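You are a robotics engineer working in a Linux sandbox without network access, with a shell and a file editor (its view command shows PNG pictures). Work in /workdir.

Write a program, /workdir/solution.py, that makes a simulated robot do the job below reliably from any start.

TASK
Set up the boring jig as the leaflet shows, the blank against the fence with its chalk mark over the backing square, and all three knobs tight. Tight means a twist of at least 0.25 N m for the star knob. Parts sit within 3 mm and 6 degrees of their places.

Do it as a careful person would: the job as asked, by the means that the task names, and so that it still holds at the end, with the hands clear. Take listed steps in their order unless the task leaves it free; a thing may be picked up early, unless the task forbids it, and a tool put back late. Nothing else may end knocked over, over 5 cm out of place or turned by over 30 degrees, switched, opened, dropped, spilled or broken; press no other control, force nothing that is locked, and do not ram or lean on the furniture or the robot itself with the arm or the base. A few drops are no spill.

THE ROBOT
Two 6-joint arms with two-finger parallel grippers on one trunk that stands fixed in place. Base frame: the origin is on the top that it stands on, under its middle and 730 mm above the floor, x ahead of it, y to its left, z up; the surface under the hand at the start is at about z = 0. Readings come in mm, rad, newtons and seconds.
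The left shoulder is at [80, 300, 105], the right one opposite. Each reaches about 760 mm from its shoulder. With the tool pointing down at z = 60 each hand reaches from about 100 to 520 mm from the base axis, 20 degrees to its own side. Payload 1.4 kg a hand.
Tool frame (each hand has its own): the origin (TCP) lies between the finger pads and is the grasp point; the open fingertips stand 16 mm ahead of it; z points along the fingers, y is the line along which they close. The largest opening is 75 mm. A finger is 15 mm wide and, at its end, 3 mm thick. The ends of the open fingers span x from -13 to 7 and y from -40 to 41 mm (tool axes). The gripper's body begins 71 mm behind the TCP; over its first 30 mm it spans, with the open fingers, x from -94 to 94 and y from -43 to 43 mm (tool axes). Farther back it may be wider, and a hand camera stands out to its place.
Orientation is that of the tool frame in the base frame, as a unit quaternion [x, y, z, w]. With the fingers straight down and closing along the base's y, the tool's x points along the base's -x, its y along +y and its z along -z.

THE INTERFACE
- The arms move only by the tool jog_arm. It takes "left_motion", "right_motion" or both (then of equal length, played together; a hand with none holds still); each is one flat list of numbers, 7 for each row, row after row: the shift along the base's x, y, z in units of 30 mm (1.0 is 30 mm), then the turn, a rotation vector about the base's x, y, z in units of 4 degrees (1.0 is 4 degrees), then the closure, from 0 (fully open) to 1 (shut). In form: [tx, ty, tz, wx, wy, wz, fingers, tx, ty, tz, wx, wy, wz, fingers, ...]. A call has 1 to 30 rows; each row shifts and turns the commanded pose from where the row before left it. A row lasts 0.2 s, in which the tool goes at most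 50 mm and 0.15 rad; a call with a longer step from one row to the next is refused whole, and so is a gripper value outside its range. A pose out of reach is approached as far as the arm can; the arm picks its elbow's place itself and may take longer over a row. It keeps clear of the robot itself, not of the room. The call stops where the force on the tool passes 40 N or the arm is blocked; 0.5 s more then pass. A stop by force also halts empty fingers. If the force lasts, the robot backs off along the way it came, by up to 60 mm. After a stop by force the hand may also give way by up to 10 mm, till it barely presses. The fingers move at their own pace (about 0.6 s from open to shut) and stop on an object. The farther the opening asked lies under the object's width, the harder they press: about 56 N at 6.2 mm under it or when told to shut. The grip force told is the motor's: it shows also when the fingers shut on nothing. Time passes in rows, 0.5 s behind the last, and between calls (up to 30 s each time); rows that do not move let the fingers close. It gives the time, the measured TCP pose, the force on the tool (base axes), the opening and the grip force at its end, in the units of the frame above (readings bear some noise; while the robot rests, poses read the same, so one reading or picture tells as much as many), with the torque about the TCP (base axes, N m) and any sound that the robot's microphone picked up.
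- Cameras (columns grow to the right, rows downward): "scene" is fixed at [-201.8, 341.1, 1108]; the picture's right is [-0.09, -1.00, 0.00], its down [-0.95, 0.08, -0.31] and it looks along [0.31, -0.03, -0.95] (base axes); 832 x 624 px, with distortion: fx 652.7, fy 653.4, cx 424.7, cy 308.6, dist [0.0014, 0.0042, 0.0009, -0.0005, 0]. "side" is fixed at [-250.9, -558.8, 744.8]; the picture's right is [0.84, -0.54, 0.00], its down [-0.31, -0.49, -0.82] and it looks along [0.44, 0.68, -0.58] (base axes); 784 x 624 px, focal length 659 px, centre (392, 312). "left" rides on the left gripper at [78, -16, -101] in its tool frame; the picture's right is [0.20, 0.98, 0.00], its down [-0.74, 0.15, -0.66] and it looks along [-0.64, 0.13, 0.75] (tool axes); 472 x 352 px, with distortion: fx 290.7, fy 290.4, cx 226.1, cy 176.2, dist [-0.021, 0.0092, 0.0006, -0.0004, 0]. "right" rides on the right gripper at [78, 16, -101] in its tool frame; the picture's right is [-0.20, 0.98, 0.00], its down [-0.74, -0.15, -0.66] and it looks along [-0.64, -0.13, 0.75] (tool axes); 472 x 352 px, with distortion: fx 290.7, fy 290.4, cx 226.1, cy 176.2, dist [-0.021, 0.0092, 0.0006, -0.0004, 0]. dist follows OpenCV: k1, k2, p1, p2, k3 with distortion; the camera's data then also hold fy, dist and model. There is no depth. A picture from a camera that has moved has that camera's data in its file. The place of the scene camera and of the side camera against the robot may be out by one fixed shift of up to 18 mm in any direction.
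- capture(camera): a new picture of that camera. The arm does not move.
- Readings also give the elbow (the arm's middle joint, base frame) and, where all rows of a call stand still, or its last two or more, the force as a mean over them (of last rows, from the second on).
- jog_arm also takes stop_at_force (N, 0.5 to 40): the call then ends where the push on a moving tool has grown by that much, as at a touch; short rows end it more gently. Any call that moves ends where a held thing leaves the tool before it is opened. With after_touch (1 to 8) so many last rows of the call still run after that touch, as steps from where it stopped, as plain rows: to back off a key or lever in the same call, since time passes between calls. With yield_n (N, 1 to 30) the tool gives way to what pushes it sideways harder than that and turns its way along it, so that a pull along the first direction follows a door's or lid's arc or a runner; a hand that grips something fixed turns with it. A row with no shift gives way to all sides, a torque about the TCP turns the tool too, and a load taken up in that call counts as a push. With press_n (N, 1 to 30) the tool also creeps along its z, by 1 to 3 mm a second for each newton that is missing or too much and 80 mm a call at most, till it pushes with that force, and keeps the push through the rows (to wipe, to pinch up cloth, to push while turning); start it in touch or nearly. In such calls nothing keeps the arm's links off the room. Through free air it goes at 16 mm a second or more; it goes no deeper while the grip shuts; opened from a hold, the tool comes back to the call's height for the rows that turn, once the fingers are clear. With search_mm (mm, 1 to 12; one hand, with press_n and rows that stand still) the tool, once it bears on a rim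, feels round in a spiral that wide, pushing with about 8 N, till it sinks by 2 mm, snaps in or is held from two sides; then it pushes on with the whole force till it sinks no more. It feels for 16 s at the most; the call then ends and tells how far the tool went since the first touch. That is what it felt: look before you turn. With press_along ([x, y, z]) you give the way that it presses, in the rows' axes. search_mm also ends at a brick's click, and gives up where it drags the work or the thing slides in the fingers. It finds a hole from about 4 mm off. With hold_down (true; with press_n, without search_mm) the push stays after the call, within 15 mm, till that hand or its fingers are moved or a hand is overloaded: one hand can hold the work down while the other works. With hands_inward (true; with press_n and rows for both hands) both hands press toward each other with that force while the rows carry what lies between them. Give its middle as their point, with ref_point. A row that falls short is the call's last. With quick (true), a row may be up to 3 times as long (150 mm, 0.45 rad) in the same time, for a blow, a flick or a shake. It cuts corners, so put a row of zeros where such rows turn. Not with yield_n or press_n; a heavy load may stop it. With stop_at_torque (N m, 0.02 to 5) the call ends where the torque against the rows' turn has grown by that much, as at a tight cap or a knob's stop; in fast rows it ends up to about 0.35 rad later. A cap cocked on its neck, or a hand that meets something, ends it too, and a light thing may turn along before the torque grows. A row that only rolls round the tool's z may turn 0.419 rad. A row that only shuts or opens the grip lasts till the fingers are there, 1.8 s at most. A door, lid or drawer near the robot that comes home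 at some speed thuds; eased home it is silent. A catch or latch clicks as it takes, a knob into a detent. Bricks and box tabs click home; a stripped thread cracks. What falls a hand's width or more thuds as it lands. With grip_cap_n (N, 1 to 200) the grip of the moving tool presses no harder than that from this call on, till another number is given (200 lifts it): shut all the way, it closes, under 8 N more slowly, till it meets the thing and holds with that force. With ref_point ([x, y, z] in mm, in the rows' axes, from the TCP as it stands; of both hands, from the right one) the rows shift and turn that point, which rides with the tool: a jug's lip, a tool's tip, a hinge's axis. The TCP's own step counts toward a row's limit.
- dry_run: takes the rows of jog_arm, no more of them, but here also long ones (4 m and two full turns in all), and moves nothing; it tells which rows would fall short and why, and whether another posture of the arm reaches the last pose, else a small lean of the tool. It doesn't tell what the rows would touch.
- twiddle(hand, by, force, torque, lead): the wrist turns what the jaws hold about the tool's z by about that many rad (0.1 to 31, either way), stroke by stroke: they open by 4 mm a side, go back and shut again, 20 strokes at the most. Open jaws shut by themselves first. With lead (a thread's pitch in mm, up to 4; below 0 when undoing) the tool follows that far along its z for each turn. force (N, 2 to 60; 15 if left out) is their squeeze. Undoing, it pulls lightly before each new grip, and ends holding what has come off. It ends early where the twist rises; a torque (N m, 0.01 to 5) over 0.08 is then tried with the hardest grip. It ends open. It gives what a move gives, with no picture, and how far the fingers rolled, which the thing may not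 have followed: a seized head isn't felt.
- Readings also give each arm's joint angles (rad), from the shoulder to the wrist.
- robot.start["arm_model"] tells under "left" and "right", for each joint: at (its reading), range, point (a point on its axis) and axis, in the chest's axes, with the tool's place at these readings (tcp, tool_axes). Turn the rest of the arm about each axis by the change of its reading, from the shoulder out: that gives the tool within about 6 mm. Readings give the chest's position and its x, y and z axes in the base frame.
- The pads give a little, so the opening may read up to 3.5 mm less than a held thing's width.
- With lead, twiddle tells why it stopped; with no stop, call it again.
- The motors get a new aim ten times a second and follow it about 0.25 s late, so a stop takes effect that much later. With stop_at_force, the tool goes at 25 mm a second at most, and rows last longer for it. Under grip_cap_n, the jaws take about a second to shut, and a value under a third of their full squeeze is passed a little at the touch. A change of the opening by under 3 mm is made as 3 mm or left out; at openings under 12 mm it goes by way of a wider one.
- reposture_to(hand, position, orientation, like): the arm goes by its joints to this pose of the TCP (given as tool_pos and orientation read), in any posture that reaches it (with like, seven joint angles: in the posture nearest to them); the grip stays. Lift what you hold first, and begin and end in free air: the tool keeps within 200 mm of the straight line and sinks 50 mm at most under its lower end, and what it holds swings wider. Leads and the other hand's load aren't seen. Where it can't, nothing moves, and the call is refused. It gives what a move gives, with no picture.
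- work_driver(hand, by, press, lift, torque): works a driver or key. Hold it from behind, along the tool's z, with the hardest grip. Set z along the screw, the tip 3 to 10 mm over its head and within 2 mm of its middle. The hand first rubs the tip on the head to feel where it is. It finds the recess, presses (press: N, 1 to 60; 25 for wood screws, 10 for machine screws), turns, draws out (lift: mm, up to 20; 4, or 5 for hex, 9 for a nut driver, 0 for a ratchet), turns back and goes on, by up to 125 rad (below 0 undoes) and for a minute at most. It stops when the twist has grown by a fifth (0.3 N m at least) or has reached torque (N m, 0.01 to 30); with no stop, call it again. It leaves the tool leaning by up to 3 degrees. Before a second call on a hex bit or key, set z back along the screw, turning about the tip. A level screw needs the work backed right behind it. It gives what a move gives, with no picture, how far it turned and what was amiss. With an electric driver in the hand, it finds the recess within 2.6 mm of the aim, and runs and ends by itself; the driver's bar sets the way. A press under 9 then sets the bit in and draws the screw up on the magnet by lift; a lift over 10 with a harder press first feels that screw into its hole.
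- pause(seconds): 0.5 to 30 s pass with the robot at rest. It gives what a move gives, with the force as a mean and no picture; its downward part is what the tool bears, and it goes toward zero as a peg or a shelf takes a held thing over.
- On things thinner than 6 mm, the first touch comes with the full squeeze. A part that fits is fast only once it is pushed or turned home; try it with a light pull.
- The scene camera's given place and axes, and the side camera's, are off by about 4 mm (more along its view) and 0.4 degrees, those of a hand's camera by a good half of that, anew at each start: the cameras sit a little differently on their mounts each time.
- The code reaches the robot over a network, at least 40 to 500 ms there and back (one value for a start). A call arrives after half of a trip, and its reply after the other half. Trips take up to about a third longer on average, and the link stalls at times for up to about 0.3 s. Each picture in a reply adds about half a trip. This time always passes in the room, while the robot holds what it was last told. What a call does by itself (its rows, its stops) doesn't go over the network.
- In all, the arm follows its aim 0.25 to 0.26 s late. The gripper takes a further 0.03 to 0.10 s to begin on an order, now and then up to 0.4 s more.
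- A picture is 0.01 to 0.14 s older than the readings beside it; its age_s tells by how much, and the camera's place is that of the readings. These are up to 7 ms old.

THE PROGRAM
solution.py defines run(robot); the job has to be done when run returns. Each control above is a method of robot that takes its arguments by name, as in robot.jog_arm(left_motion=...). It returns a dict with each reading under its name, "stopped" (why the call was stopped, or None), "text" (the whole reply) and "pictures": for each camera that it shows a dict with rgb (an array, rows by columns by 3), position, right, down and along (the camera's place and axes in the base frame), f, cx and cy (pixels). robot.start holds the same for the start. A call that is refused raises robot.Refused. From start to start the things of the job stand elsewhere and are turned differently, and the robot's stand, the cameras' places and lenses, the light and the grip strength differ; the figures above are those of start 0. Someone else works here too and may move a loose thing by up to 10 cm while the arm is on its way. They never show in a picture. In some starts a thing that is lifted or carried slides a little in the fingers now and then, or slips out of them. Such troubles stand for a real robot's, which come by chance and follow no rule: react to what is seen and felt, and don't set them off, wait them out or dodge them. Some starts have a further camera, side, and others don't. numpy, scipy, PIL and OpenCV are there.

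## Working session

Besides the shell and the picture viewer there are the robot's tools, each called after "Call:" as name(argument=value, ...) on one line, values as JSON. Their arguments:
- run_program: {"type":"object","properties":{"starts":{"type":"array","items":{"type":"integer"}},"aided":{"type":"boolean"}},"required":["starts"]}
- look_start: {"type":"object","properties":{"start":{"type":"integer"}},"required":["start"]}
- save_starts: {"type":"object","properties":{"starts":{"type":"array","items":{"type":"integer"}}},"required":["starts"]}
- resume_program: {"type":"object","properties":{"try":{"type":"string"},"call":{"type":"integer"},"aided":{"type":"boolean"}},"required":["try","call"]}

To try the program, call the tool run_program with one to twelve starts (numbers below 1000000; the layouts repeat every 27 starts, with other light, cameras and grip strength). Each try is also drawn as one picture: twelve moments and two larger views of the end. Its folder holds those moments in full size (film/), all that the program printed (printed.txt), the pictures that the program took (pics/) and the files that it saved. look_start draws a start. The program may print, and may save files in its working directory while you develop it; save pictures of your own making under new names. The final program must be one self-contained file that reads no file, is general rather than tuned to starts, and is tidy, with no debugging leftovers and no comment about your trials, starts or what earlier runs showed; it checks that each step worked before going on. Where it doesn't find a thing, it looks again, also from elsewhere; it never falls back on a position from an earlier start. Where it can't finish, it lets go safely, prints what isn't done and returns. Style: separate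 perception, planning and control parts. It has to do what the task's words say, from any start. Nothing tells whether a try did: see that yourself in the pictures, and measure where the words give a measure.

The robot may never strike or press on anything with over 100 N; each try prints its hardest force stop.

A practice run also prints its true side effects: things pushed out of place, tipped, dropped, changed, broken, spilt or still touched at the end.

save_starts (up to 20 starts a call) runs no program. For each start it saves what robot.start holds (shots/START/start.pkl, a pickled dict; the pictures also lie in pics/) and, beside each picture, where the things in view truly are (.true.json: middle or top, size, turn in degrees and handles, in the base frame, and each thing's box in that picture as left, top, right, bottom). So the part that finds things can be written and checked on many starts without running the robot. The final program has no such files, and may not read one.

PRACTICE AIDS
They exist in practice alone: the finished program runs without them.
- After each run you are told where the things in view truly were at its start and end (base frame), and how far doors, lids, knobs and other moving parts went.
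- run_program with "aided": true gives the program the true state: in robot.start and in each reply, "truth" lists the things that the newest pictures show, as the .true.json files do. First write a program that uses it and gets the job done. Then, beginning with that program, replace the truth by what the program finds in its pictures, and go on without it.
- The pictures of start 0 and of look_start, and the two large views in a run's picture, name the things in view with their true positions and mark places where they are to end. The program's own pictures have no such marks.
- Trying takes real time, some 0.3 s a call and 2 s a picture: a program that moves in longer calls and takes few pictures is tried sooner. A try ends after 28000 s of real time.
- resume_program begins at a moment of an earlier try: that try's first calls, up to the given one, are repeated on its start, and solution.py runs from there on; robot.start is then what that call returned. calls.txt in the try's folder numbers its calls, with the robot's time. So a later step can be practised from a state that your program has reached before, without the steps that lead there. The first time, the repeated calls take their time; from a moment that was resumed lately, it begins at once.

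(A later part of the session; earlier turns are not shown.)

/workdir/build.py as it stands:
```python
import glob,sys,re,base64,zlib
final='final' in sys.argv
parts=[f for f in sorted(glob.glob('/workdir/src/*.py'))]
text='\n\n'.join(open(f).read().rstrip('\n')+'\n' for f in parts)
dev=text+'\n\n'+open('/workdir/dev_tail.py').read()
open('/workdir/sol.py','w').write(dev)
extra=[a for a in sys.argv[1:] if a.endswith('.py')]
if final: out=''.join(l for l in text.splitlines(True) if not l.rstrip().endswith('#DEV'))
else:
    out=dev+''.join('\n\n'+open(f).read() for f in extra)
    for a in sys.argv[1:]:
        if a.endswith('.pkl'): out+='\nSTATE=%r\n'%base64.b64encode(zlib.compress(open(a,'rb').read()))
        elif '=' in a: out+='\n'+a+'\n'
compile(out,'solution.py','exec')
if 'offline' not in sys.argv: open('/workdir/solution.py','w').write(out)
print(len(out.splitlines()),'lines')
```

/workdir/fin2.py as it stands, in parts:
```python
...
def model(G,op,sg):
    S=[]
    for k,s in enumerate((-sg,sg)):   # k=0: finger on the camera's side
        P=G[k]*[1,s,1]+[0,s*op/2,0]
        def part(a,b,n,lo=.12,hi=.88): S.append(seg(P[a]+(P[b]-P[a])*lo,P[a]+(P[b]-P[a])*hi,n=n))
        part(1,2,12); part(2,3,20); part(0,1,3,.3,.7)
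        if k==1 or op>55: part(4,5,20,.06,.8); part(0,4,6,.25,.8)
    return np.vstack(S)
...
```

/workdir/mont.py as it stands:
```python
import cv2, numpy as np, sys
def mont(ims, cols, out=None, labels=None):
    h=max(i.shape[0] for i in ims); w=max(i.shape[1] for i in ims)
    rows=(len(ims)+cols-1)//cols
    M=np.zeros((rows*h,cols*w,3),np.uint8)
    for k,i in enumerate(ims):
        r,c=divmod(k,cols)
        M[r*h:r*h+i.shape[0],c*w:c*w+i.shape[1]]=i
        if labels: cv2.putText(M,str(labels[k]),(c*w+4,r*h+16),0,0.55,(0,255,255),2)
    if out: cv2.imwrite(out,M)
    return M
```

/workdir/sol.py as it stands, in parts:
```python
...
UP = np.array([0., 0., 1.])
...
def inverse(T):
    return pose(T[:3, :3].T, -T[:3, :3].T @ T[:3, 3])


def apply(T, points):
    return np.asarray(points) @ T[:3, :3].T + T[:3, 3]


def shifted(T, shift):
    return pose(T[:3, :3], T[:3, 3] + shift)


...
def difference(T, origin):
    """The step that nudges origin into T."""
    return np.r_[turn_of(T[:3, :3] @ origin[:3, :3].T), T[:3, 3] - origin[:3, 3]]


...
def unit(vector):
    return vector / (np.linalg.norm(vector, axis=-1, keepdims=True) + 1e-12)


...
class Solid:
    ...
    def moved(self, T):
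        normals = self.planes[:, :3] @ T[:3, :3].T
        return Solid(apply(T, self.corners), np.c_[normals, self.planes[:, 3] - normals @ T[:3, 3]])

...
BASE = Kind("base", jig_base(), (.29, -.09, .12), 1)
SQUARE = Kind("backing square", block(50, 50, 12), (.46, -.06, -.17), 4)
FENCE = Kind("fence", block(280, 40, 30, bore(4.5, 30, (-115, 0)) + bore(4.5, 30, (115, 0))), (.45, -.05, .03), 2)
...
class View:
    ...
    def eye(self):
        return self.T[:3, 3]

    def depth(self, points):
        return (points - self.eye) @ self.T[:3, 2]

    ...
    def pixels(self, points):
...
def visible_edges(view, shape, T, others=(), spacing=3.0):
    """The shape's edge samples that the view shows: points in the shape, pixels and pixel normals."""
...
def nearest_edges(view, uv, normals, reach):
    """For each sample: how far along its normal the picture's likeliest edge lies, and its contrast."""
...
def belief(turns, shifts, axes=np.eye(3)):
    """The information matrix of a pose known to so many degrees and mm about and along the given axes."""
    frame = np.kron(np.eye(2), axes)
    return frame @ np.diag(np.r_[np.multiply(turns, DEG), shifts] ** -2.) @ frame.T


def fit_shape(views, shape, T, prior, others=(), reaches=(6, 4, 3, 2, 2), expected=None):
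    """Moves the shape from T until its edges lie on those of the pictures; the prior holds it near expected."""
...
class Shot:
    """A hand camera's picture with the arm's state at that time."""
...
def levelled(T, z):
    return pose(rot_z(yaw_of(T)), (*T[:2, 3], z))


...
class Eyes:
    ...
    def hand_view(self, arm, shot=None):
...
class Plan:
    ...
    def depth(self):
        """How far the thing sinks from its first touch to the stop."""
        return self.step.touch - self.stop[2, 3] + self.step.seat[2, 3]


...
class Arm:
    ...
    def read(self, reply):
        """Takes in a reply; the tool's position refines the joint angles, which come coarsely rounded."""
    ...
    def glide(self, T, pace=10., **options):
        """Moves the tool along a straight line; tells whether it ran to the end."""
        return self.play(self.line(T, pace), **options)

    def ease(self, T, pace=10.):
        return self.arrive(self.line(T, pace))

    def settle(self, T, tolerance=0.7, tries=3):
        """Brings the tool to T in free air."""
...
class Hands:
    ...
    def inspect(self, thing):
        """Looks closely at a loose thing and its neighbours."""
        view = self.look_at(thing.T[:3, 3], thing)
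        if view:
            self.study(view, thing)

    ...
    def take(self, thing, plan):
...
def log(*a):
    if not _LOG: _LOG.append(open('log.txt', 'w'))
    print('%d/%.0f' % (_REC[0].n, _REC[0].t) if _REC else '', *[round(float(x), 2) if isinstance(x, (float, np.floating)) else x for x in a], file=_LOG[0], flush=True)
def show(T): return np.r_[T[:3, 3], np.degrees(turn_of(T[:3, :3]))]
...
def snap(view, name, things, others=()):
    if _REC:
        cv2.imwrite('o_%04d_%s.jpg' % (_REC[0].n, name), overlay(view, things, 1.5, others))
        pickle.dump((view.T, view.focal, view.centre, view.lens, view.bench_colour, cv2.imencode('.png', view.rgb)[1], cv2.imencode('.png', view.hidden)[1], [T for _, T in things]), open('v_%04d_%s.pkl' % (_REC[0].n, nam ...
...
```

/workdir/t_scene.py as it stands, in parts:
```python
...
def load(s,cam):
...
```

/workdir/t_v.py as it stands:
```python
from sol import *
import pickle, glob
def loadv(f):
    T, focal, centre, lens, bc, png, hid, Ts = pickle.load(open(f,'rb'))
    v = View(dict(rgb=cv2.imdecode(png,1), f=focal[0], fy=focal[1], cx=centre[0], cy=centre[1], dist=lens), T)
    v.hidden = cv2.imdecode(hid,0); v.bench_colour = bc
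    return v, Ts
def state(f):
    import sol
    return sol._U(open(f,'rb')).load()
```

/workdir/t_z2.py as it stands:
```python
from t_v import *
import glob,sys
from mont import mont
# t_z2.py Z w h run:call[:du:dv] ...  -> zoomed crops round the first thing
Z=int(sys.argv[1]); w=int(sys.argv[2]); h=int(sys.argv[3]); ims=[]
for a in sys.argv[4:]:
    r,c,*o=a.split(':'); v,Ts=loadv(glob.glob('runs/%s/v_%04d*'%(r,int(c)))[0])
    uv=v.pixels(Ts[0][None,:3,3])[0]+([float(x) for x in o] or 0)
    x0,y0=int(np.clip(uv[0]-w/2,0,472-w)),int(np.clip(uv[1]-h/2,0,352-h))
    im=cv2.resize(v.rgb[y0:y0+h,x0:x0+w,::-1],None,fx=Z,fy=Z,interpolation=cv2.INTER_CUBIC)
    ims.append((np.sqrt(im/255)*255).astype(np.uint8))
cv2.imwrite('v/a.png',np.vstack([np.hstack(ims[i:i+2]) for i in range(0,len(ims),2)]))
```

View /workdir/v/a.png

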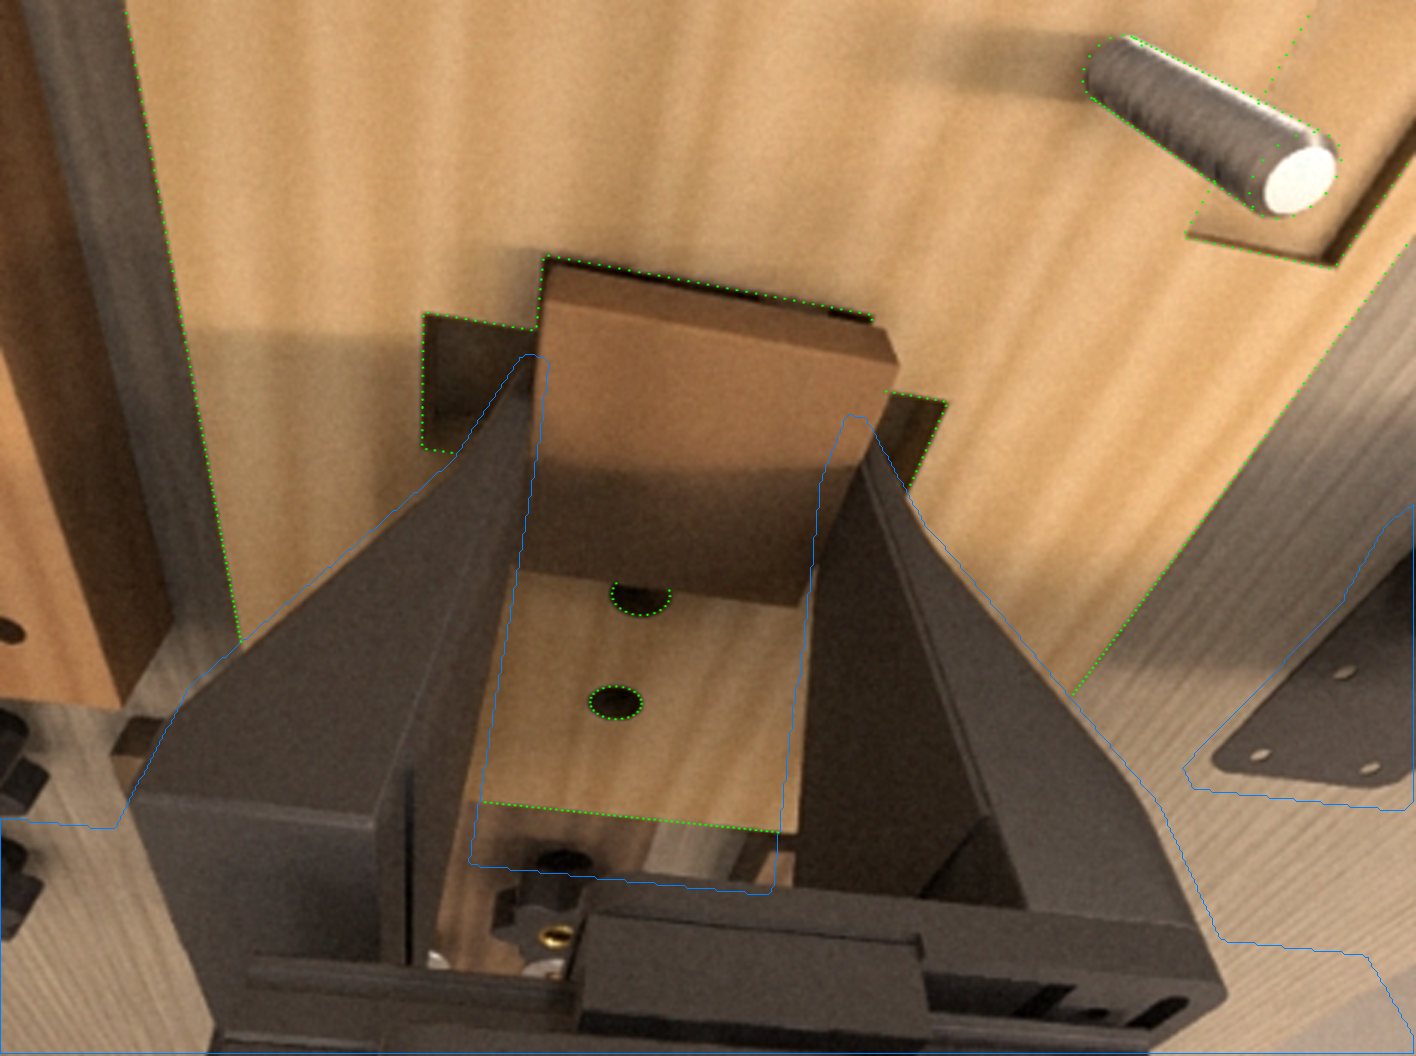

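```bash
cd /workdir && cat > x5.py <<'E'
def truth(job, arm, name, tag=''):
    r = job.hands.robot.capture(camera=arm.side)
    tr = r.get('truth'); tr = tr.get('things', tr) if isinstance(tr, dict) else tr
    pic = r['pictures'][arm.side]
    view = job.eyes.hand_view(arm, Shot(pic, arm.joints, arm.opening, None))
    T = arm.tool @ arm.held
    f = fit_shape([view], arm.load.kind.shape, T, belief((2,2,3),(3,3,3)), reaches=(3,2.5,2,2))
    b = fit_shape([view], BASE.shape, job.world.base.T, belief((1,1,3),(3,3,3)), [s.moved(T) for s in arm.load.kind.shape.solids])
    log(tag, 'truth', [(t['centre'], t['yaw'], t.get('tilt'), t.get('foot_top_z')) for t in tr if name in t['name'] or 'base' in t['name']], 'tool', show(arm.tool), 'seen rel', show(inverse(b.T) @ f.T), 'bel rel', show(inverse(job.world.base.T) @ T), 'F', arm.force)
    snap(view, 'x', [(arm.load.kind.shape, f.T), (BASE.shape, b.T)])
def experiment(job, d):
    plan, goal = d['plan'], d['goal']; arm = plan.arm
    truth(job, arm, 'square', 'start')
    for level in (14, 12, 10, 8, 5, 2):
        arm.ease(shifted(goal, UP * level), 4)
        truth(job, arm, 'square', level)
E
python3 build.py x5.py runs/017_start12/state_0039.pkl
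```

```text
2226 lines
```

Call:
resume_program(try="017_start12", call=39, aided=true)

```text
start 12: the program ran to its end; ended at 126 s after 13 calls; force stops 0; side effects: jig backer is still touched; picture: runs/019_start12/film.png
truly, at the start (base frame, mm): backing square middle [104.0, 86.0, 6.0], turned 21.0 degrees; beech fence middle [423.0, 250.0, 15.0], turned -90.0 degrees; washer middle [335.0, 527.0, 25.0], turned -90.0 degrees; stop pin middle [481.0, 288.0, 18.0], turned 86.0 degrees; washer middle [285.0, 527.0, 25.0], turned -90.0 degrees; stop pin middle [281.0, 604.0, 18.0], turned 111.0 degrees; opener blank middle [174.0, -65.0, 11.0], turned -14.0 degrees; heel block middle [366.0, -25.0, 13.0], turned -144.0 degrees; clamp bar middle [313.0, -133.0, 7.0], turned -100.0 degrees; star knob middle [484.0, 522.0, 12.0], turned 124.0 degrees; star knob middle [464.0, 446.0, 12.0], turned -141.0 degrees; star knob middle [289.0, 468.0, 27.0], turned -113.0 degrees; cross screwdriver middle [338.0, -225.0, 15.0], turned 0.0 degrees; stop holder middle [208.0, 485.0, 10.0], turned -90.0 degrees; screw block middle [463.0, -420.0, 11.0], turned -90.0 degrees; cast opener middle [258.0, -315.0, 17.0], turned 0.0 degrees
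truly, at the end (base frame, mm): backing square middle [287.0, 278.0, 43.0], turned 180.0 degrees; beech fence middle [423.0, 250.0, 15.0], turned -90.0 degrees; washer middle [335.0, 527.0, 25.0], turned -90.0 degrees; stop pin middle [481.0, 288.0, 18.0], turned 86.0 degrees; washer middle [285.0, 527.0, 25.0], turned -90.0 degrees; stop pin middle [281.0, 604.0, 18.0], turned 111.0 degrees; opener blank middle [174.0, -65.0, 11.0], turned -14.0 degrees; heel block middle [366.0, -25.0, 13.0], turned -144.0 degrees; clamp bar middle [313.0, -133.0, 7.0], turned -100.0 degrees; star knob middle [484.0, 522.0, 12.0], turned 124.0 degrees; star knob middle [464.0, 446.0, 12.0], turned -141.0 degrees; star knob middle [289.0, 468.0, 27.0], turned -113.0 degrees; jig base middle [278.0, 250.0, 41.0], turned -90.0 degrees; cross screwdriver middle [338.0, -225.0, 15.0], turned 0.0 degrees; screw block middle [463.0, -420.0, 11.0], turned -90.0 degrees; cast opener middle [258.0, -315.0, 17.0], turned 0.0 degrees
```

```bash
cd /workdir && cat runs/019*/log.txt | cut -c1-400
```

```text
40/0 start truth [([287.0, 278.0, 50.0], 179.0, 1, [43.0, 56.0]), ([278.0, 250.0, 41.0], -90.0, 0, [0.0, 81.0])] tool [ 287.44  274.81   61.32  125.77 -127.48    0.66] seen rel [-29.46   8.93   9.02  -0.06   0.49 -90.5 ] bel rel [-29.24   9.01   9.29   0.     0.08 -90.41] F [-1.2  0.4 -0.7]
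42/111 14 truth [([287.0, 278.0, 48.0], 180.0, 1, [42.0, 55.0]), ([278.0, 250.0, 41.0], -90.0, 0, [0.0, 81.0])] tool [ 287.61  275.79   60.03  126.07 -127.04    0.43] seen rel [-30.13   8.89   7.54  -0.41   0.34 -90.18] bel rel [-30.22   9.11   8.    -0.16  -0.03 -90.08] F [-0.6 -0.6 -0.8]
44/114 12 truth [([288.0, 279.0, 47.0], 180.0, 1, [40.0, 53.0]), ([278.0, 250.0, 41.0], -90.0, 0, [0.0, 81.0])] tool [ 287.99  275.65   58.36  126.42 -126.9     0.53] seen rel [-29.87   9.38   6.95   0.84   0.73 -90.35] bel rel [-30.09   9.52   6.34  -0.09   0.13 -89.86] F [-0.6  0.7  0.7]
46/117 10 truth [([287.0, 278.0, 44.0], 180.0, 1, [37.0, 50.0]), ([278.0, 250.0, 41.0], -90.0, 0, [0.0, 81.0])] tool [ 287.68  275.55   55.47  126.12 -126.81    0.61] seen rel [-30.05   9.08   3.14  -0.35   0.1  -89.96] bel rel [-29.93   9.19   3.43  -0.04  -0.18 -89.96] F [-0.8 -0.3 -0.1]
48/119 8 truth [([287.0, 278.0, 44.0], 180.0, 1, [37.0, 50.0]), ([278.0, 250.0, 41.0], -90.0, 0, [0.0, 81.0])] tool [ 287.97  275.96   55.09  126.04 -127.16    0.88] seen rel [-30.29   9.14   2.51  -0.54   0.33 -90.06] bel rel [-30.34   9.55   3.05   0.16   0.04 -90.14] F [2.2 0.5 2.2]
50/122 5 truth [([287.0, 278.0, 43.0], 180.0, 2, [37.0, 50.0]), ([278.0, 250.0, 41.0], -90.0, 0, [0.0, 81.0])] tool [ 287.9   275.34   54.84  125.9  -126.95    1.09] seen rel [-30.29   9.26   2.22  -0.46   0.17 -89.97] bel rel [-29.66   9.46   2.79   0.31  -0.23 -90.12] F [-0.1  0.1  3.1]
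52/125 2 truth [([287.0, 278.0, 43.0], 180.0, 2, [36.0, 51.0]), ([278.0, 250.0, 41.0], -90.0, 0, [0.0, 81.0])] tool [ 287.77  275.15   54.7   126.01 -127.09    1.92] seen rel [-29.76   9.26   2.53   0.53   0.12 -90.03] bel rel [-29.41   9.44   2.64   0.9   -0.03 -90.12] F [0.5 1.8 5.4]
```

```bash
cd /workdir && python3 t_z2.py 5 200 140 019_start12:40 019_start12:44 019_start12:46 019_start12:52
```

```text
(no output)
```

View /workdir/v/a.png

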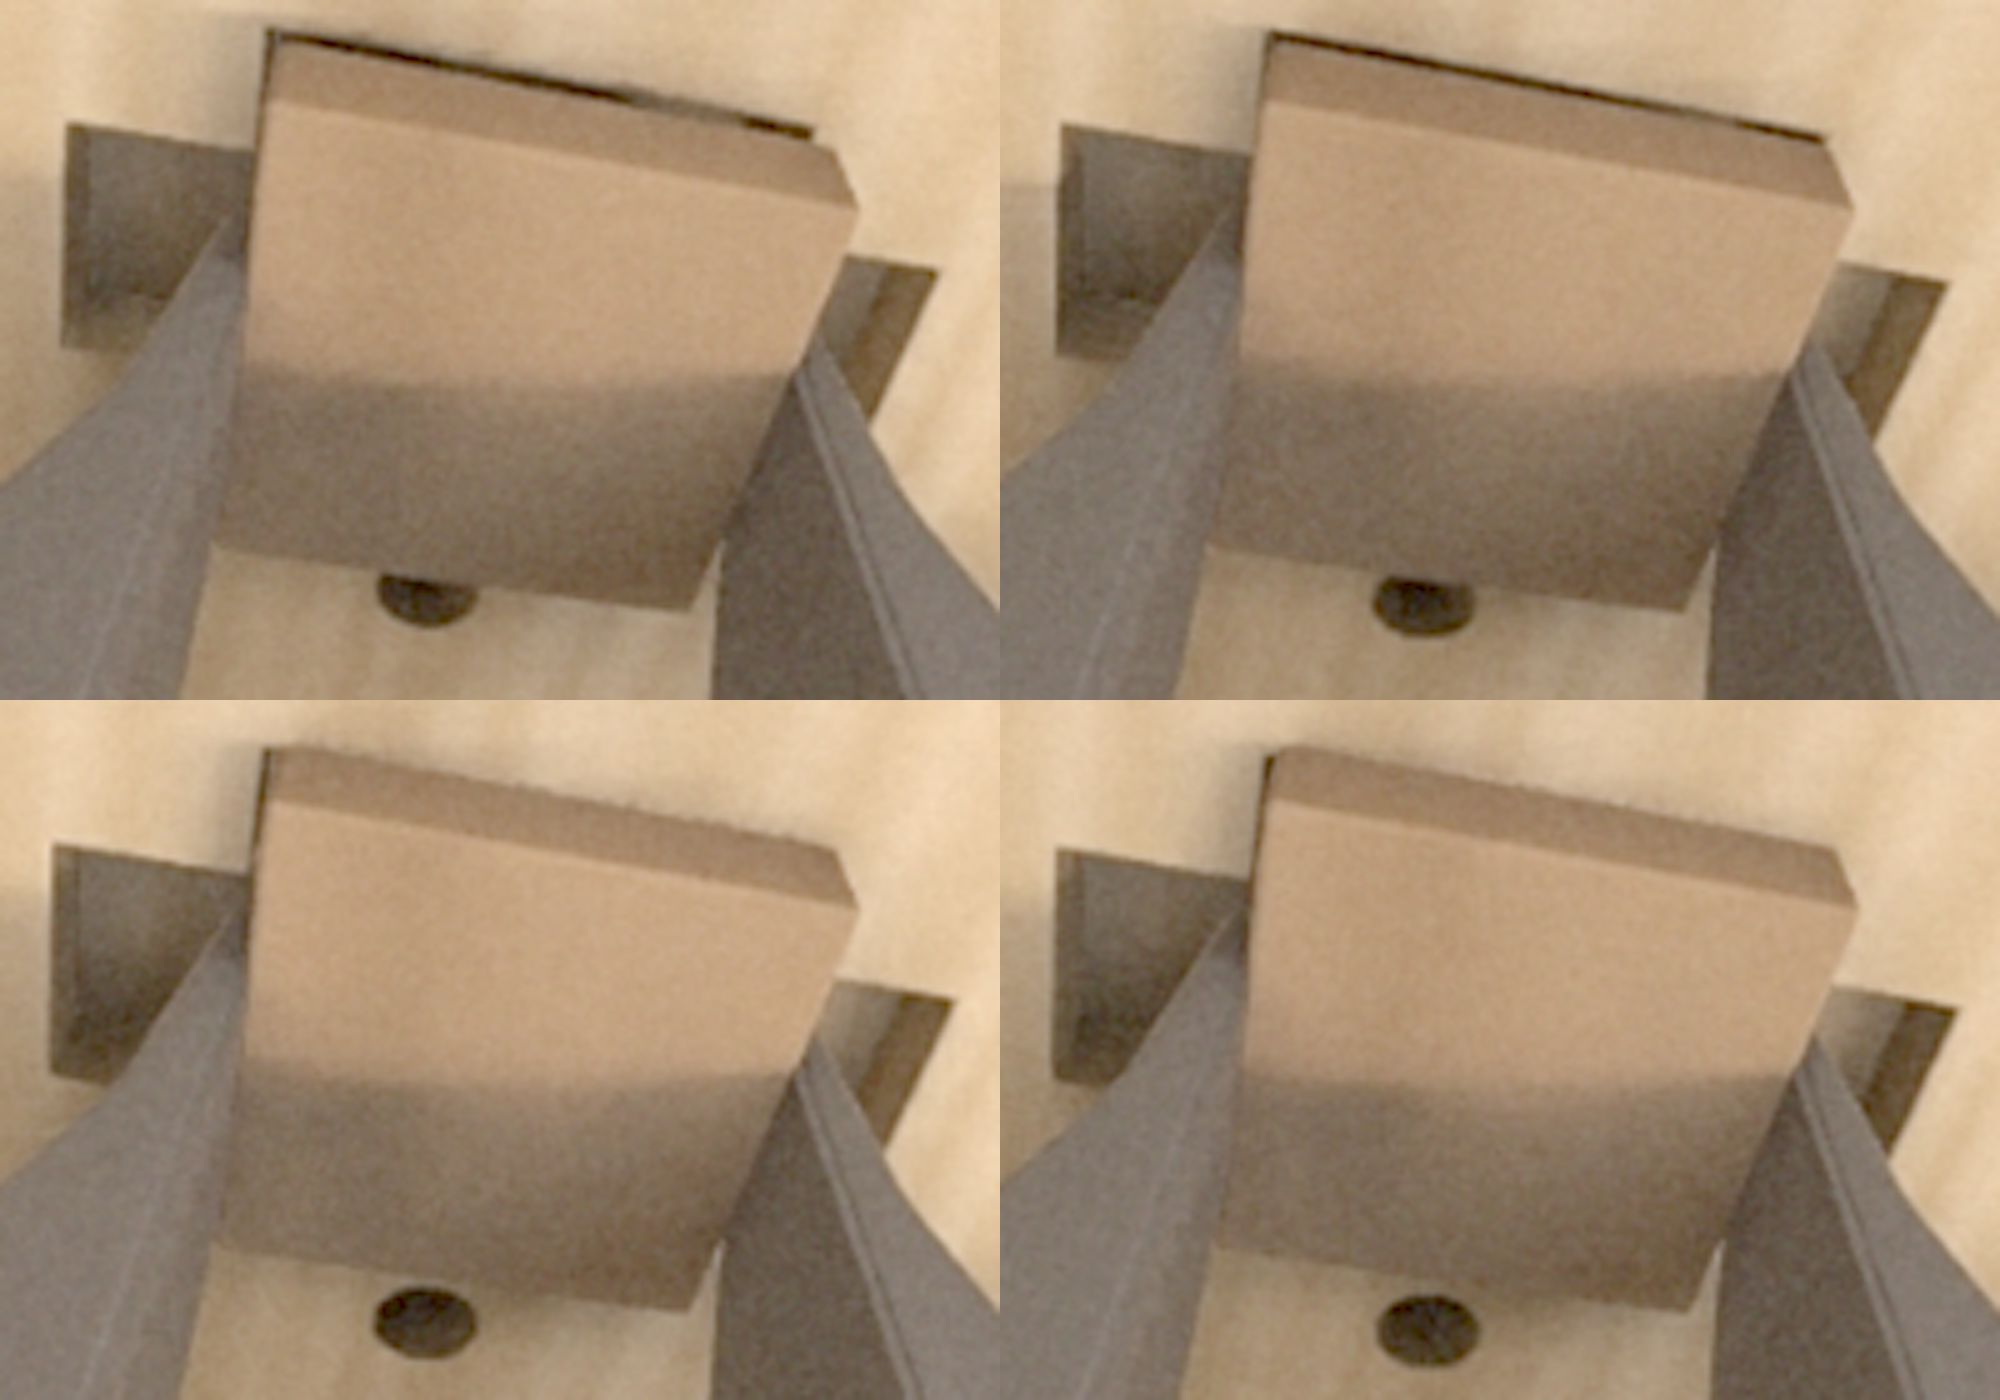

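```bash
cd /workdir && cat > t_s.py <<'E'
from t_v import *
import glob
for f in sorted(glob.glob('runs/017*/v_*take.pkl')+glob.glob('runs/017*/v_*inspect.pkl')+glob.glob('runs/014*/v_*take.pkl')):
    v,Ts=loadv(f); T=Ts[0]
    for k,z in ((SQUARE,6),(FENCE,15)):
        if abs(T[2,3]-z)<3.5:
            T0=levelled(T,z)
            fit=fit_shape([v],k.shape,T,belief((3,3,3),(9,9,9)),reaches=(3,2.5,2,2),expected=T0)
            sd=np.sqrt(np.diag(np.linalg.inv(fit.information+1e-9*np.eye(6))))
            if fit.support>.45: print(f[5:],k.name,round(fit.support,2),'d',difference(fit.T,T0)[3:],'tilt',np.degrees(difference(fit.T,T0)[:3]),'sd',np.degrees(sd[:3]),sd[3:])
v,Ts=loadv(glob.glob('runs/017_start12/v_0036*')[0])
for c in (36,39):
  v,Ts=loadv(glob.glob('runs/017_start12/v_%04d*'%c)[0])
  f=fit_shape([v],SQUARE.shape,Ts[0],belief((3,3,3),(9,9,9)),reaches=(3,2.5,2,2)); sd=np.sqrt(np.diag(np.linalg.inv(f.information))); print(f.support,difference(f.T,Ts[0])[3:],np.degrees(difference(f.T,Ts[0])[:3]),np.degrees(sd[:3]),sd[3:])
E
python3 t_s.py
```

```text
014_start12/v_0043_take.pkl backing square 0.64 d [ 0.16 -0.22 -1.3 ] tilt [-1.25 -0.6   0.06] sd [0.37 0.68 0.26] [0.12 0.15 0.3 ]
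014_start12/v_0074_take.pkl fence 0.82 d [-0.38 -0.14 -2.87] tilt [0.29 1.61 0.03] sd [0.29 0.22 0.05] [0.08 1.37 0.29]
014_start12/v_0085_take.pkl fence 0.79 d [-0.08 -1.01 -2.85] tilt [0.37 1.14 0.03] sd [0.26 0.21 0.05] [0.07 1.43 0.24]
014_start12/v_0102_take.pkl fence 0.73 d [-0.01 -0.89 -3.51] tilt [ 0.2  -0.13 -0.  ] sd [0.26 0.21 0.06] [0.08 1.5  0.25]
014_start24/v_0043_take.pkl backing square 0.66 d [ 0.15 -0.2  -2.24] tilt [-1.67 -0.05 -0.08] sd [0.39 0.62 0.24] [0.12 0.13 0.3 ]
014_start24/v_0068_take.pkl fence 0.85 d [-0.05  0.16 -2.38] tilt [0.   0.23 0.  ] sd [0.24 1.03 0.06] [0.23 1.19 0.37]
017_start12/v_0024_inspect.pkl backing square 0.65 d [ 0.17 -0.15 -0.34] tilt [-1.64 -0.49 -0.01] sd [0.52 0.73 0.25] [0.15 0.15 0.46]
017_start12/v_0027_take.pkl backing square 0.66 d [ 0.11 -0.15  0.62] tilt [-1.41 -0.59  0.09] sd [0.36 0.64 0.24] [0.11 0.15 0.29]
017_start24/v_0023_inspect.pkl backing square 0.46 d [ 0.12  0.15 -2.79] tilt [ 0.02 -0.06  0.01] sd [1.14 0.62 0.38] [0.24 0.31 0.63]
017_start24/v_0029_inspect.pkl backing square 0.72 d [ 0.18 -0.2  -1.04] tilt [-1.48 -0.   -0.06] sd [0.52 0.64 0.23] [0.13 0.15 0.43]
017_start24/v_0032_take.pkl backing square 0.68 d [ 0.12 -0.16 -0.28] tilt [-1.52 -0.2  -0.01] sd [0.38 0.61 0.23] [0.12 0.13 0.29]
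017_start24/v_0062_inspect.pkl fence 0.83 d [ 0.21  0.49 -1.7 ] tilt [-0.21 -0.62 -0.1 ] sd [0.37 0.24 0.21] [0.25 0.65 0.46]
017_start24/v_0064_take.pkl fence 0.74 d [-0.06  0.04 -0.45] tilt [-0.02  0.21  0.  ] sd [0.24 1.12 0.06] [0.26 1.28 0.37]
017_start3/v_0021_inspect.pkl backing square 0.63 d [ 0.33 -0.33 -2.09] tilt [-1.51 -0.13 -0.16] sd [0.92 0.78 0.33] [0.16 0.16 0.5 ]
017_start3/v_0023_take.pkl backing square 0.55 d [ 0.04  0.08 -1.37] tilt [0.24 0.14 0.08] sd [0.55 0.5  0.25] [0.13 0.2  0.35]
017_start5/v_0022_inspect.pkl backing square 0.51 d [ 0.01 -0.39 -3.12] tilt [ 0.43  0.33 -0.09] sd [0.38 0.49 0.27] [0.09 0.52 0.28]
0.6345137518721334 [-0.07  0.33 -0.45] [0.46 0.01 0.06] [0.3  0.48 0.26] [0.12 0.23 0.35]
0.6974439538504588 [ 0.    0.18 -0.27] [ 0.24 -0.09 -0.03] [0.3  0.47 0.24] [0.1  0.22 0.34]
```

```bash
cd /workdir && cat > t_s.py <<'E'
from t_v import *
import glob
def resid(v,shape,T,dims):
    pts,uv,n=visible_edges(v,shape,T,spacing=1.5)
    off,con=nearest_edges(v,uv,n,3)
    c=v.pixels(T[None,:3,3])[0]; s=np.sign(((uv-c)*n).sum(1))
    sc=v.focal[0]/v.depth(apply(T,pts))
    key=[tuple(np.where(np.abs(np.abs(p)-np.array(dims)/2)<1e-3,np.sign(p),0).astype(int).tolist()) for p in pts]
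    eye=unit(apply(inverse(T),v.eye))
    out=[]
    for k in sorted(set(key)):
        m=np.array([q==k for q in key])
        if m.sum()>8 and np.abs(k).sum()==2:
            faces=[(i,k[i]) for i in range(3) if k[i]]
            E=apply(inverse(T),v.eye); P=pts[m].mean(0); d=unit(E-P)
            dots=[d[i]*sg for i,sg in faces]
            out.append('%s %s(%.2f,%.2f) %+.2f c%.2f'%(k,'CR' if min(dots)>0 else 'si',*dots,np.median((off*s/sc)[m]),np.median(con[m])))
    return out
for f in sorted(glob.glob('runs/017*/v_*take.pkl')):
    v,Ts=loadv(f); T=Ts[0]
    for k,z,dims in ((SQUARE,6,(50,50,12)),(FENCE,15,(280,40,30))):
        if abs(T[2,3]-z)<3.5:
            fit=fit_shape([v],k.shape,levelled(T,z),belief((.01,.01,3),(9,9,.01)),reaches=(3,2.5,2,2))
            print(f); print('\n'.join(resid(v,k.shape,fit.T,dims)))
E
python3 t_s.py; python3 t_z2.py 14 60 45 017_start12:27:-40:-38 017_start12:27:42:-22 017_start12:27:-42:30 017_start12:27:25:40
```

```text
runs/017_start12/v_0027_take.pkl
(-1, 0, 1) si(-0.05,0.85) +0.23 c0.06
(0, -1, 1) si(-0.62,0.78) +0.29 c0.05
(0, 1, -1) si(0.36,-0.93) -0.03 c0.13
(0, 1, 1) CR(0.39,0.91) +0.53 c0.12
(1, 0, 1) si(-0.26,0.82) +0.13 c0.06
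runs/017_start24/v_0021_take.pkl
(-1, 0, -1) si(0.31,-0.94) -0.06 c0.00
(-1, 0, 1) CR(0.33,0.93) +0.19 c0.00
(0, -1, -1) si(-0.01,-0.89) +0.13 c0.01
(0, -1, 1) si(-0.01,0.88) +0.09 c0.01
(0, 1, 1) si(-0.30,0.84) +0.18 c0.02
(1, 0, 1) si(-0.59,0.80) -0.25 c0.00
runs/017_start24/v_0025_take.pkl
(-1, 0, -1) si(0.39,-0.91) +0.02 c0.03
(-1, 0, 1) CR(0.43,0.90) -0.03 c0.02
(0, -1, 1) si(-0.07,0.82) -0.09 c0.00
(0, 1, 1) si(-0.28,0.79) -0.11 c0.01
(1, 0, 1) si(-0.67,0.74) -0.25 c0.01
runs/017_start24/v_0032_take.pkl
(-1, 0, 1) si(-0.06,0.86) -0.01 c0.05
(0, -1, 1) si(-0.61,0.79) +0.09 c0.04
(0, 1, -1) si(0.34,-0.94) -0.07 c0.12
(0, 1, 1) CR(0.36,0.92) +0.43 c0.10
(1, 0, 1) si(-0.26,0.83) -0.05 c0.06
runs/017_start24/v_0064_take.pkl
(0, -1, 1) si(-0.02,0.58) -0.08 c0.14
(0, 1, 1) si(-0.20,0.58) -0.08 c0.06
(1, 0, 1) si(-0.91,0.40) +0.02 c0.04
runs/017_start3/v_0023_take.pkl
(-1, 0, -1) si(0.37,-0.92) -0.57 c0.04
(-1, 0, 1) CR(0.40,0.91) +0.01 c0.05
(0, -1, 1) si(-0.04,0.85) -0.16 c0.06
(0, 1, 1) si(-0.26,0.82) -0.19 c0.03
(1, 0, 1) si(-0.63,0.77) -0.38 c0.04
runs/017_start5/v_0022_take.pkl
(-1, 0, 1) si(-0.10,0.60) +0.10 c0.01
(0, -1, 1) si(-0.85,0.53) -0.19 c0.01
(0, 1, -1) si(0.69,-0.72) +0.07 c0.01
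(0, 1, 1) CR(0.73,0.68) -0.05 c0.01
(1, 0, 1) si(-0.21,0.58) -0.00 c0.02
runs/017_start5/v_0033_take.pkl
(-1, 0, -1) si(-0.01,-0.68) -0.47 c0.01
(-1, 0, 1) si(-0.01,0.64) -0.32 c0.01
(0, -1, 1) si(-0.82,0.56) +0.31 c0.01
(0, 1, -1) si(0.64,-0.75) -0.00 c0.01
(0, 1, 1) CR(0.68,0.71) -0.03 c0.01
(1, 0, 1) si(-0.30,0.61) -0.07 c0.03
```

View /workdir/v/a.png

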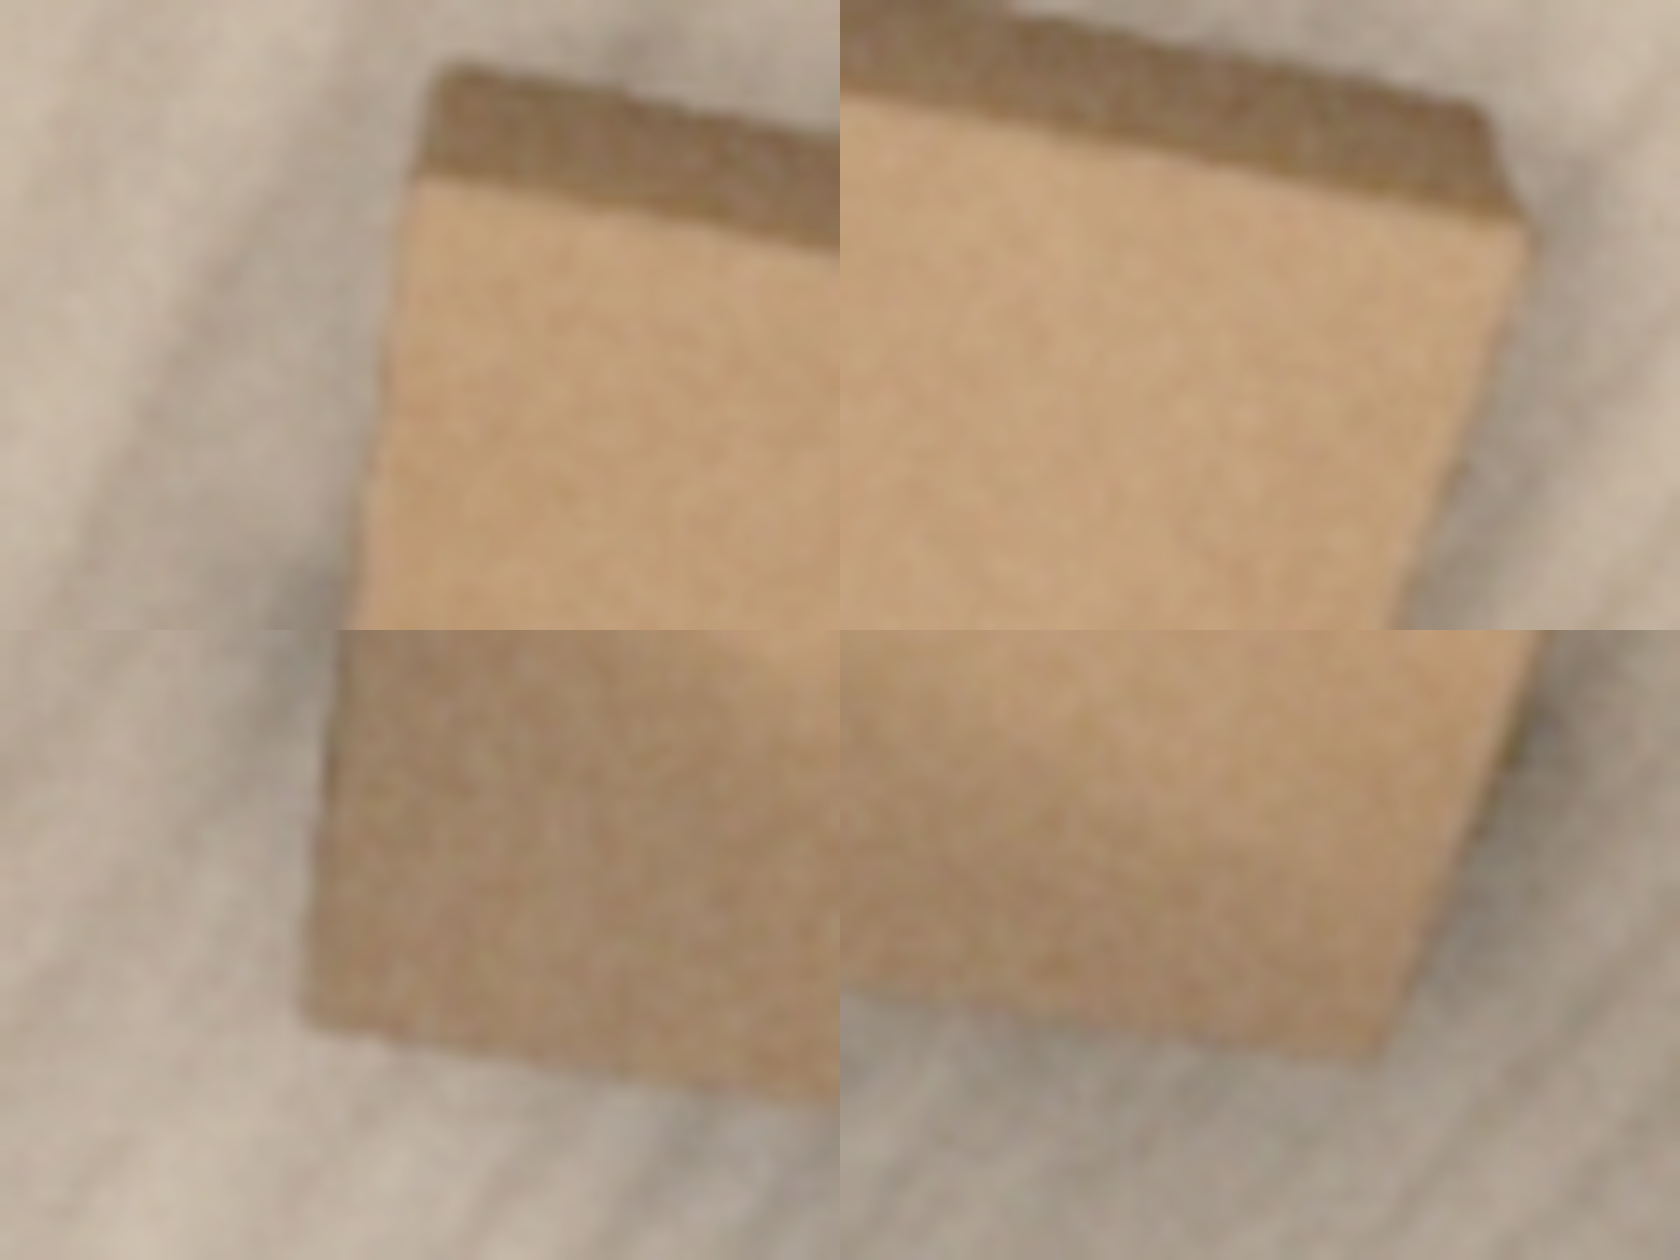

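```bash
cd /workdir
cat > x5.py <<'E'
def experiment(job, d):
    plan, goal = d['plan'], d['goal']; arm = plan.arm; robot = job.hands.robot; B = job.world.base.T
    arm.reckon = lambda: False
    h = lambda: (arm.tool - goal)[:3, 3] @ B[:3, :3]
    side = goal[:3, 1] * 4.5
    arm.ease(shifted(goal, UP * 15 + side)); arm.ease(shifted(goal, UP * 5 + side), 4)
    gap = h()[2] - plan.depth
    T = arm.tool @ arm.held; ray = (arm.tool @ arm.model.mount)[:3, 3] - T[:3, 3]
    log('gauge', h(), arm.force, ray / ray[2] * -gap)
    arm.held = inverse(arm.tool) @ shifted(T, ray / ray[2] * -gap)
    arm.glide(shifted(arm.tool, UP * 4))
    goal = B @ plan.stop @ inverse(arm.held)
    for off in ((0, 0), (0, 0), (1.2, 0), (-1.2, 0), (0, 1.5), (2, -2), (-2.5, 1), (0, 0)):
        g = shifted(goal, B[:3, :3] @ (*off, 0))
        arm.settle(shifted(g, UP * 15), 0.5, 3)
        a = h()
        arm.ease(shifted(g, UP * 8), 4)
        log('TRY', off, a, h(), arm.force)
        if h()[2] > 10.3:
            t = _REC[0].t
            r = robot.jog_arm(left_motion=[0.] * 6 + [1.], press_n=6, search_mm=4, press_along=[0, 0, -1]); arm.read(r)
            log('  search', _REC[0].t - t, h(), arm.force, r['stopped'], [l for l in r['text'].split('\n') if not l.startswith(('left_', 'right_', 'chest', 'time'))])
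            r = robot.jog_arm(left_motion=[0, 0, -.1, 0, 0, 0, 1.] * 4, stop_at_force=1); arm.read(r); arm.aim = arm.read_pose
            log('  stop', h(), arm.force, r['stopped'])
        arm.glide(shifted(arm.tool, UP * (17 - h()[2])), 5); arm.ease(shifted(goal, UP * 17))
        log('  out', h(), (arm.aim - arm.read_pose)[:3, 3], np.degrees(arm.trim))
    q = arm.aim_joints
    r = robot.reposture_to(hand='left', position=[float(x) for x in arm.aim[:3, 3]], orientation=[float(x) for x in Rotation.from_matrix(arm.aim[:3, :3]).as_quat()], like=[float(x) for x in np.insert(q, 2, 0)]); arm.read(r)
    log('reposture', h(), (arm.aim - arm.read_pose)[:3, 3])
    arm.ease(shifted(goal, UP * 17)); log('  out', h(), (arm.aim - arm.read_pose)[:3, 3])
E
python3 build.py x5.py runs/017_start12/state_0039.pkl
```

```text
2240 lines
```

Call:
resume_program(try="017_start12", call=39)

```text
start 12: the program ran to its end; ended at 251 s after 52 calls; force stops 0; side effects: jig backer is still touched; picture: runs/020_start12/film.png
truly, at the start (base frame, mm): backing square middle [104.0, 86.0, 6.0], turned 21.0 degrees; beech fence middle [423.0, 250.0, 15.0], turned -90.0 degrees; washer middle [335.0, 527.0, 25.0], turned -90.0 degrees; stop pin middle [481.0, 288.0, 18.0], turned 86.0 degrees; washer middle [285.0, 527.0, 25.0], turned -90.0 degrees; stop pin middle [281.0, 604.0, 18.0], turned 111.0 degrees; opener blank middle [174.0, -65.0, 11.0], turned -14.0 degrees; heel block middle [366.0, -25.0, 13.0], turned -144.0 degrees; clamp bar middle [313.0, -133.0, 7.0], turned -100.0 degrees; star knob middle [484.0, 522.0, 12.0], turned 124.0 degrees; star knob middle [464.0, 446.0, 12.0], turned -141.0 degrees; star knob middle [289.0, 468.0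, 27.0], turned -113.0 degrees; cross screwdriver middle [338.0, -225.0, 15.0], turned 0.0 degrees; stop holder middle [208.0, 485.0, 10.0], turned -90.0 degrees; screw block middle [463.0, -420.0, 11.0], turned -90.0 degrees; cast opener middle [258.0, -315.0, 17.0], turned 0.0 degrees
truly, at the end (base frame, mm): backing square middle [287.0, 278.0, 51.0], turned 180.0 degrees; beech fence middle [423.0, 250.0, 15.0], turned -90.0 degrees; washer middle [335.0, 527.0, 25.0], turned -90.0 degrees; stop pin middle [481.0, 288.0, 18.0], turned 86.0 degrees; washer middle [285.0, 527.0, 25.0], turned -90.0 degrees; stop pin middle [281.0, 604.0, 18.0], turned 111.0 degrees; opener blank middle [174.0, -65.0, 11.0], turned -14.0 degrees; heel block middle [366.0, -25.0, 13.0], turned -144.0 degrees; clamp bar middle [313.0, -133.0, 7.0], turned -100.0 degrees; star knob middle [484.0, 522.0, 12.0], turned 124.0 degrees; star knob middle [464.0, 446.0, 12.0], turned -141.0 degrees; star knob middle [289.0, 468.0, 27.0], turned -113.0 degrees; jig base middle [278.0, 250.0, 41.0], turned -90.0 degrees; cross screwdriver middle [338.0, -225.0, 15.0], turned 0.0 degrees; screw block middle [463.0, -420.0, 11.0], turned -90.0 degrees; cast opener middle [258.0, -315.0, 17.0], turned 0.0 degrees
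```

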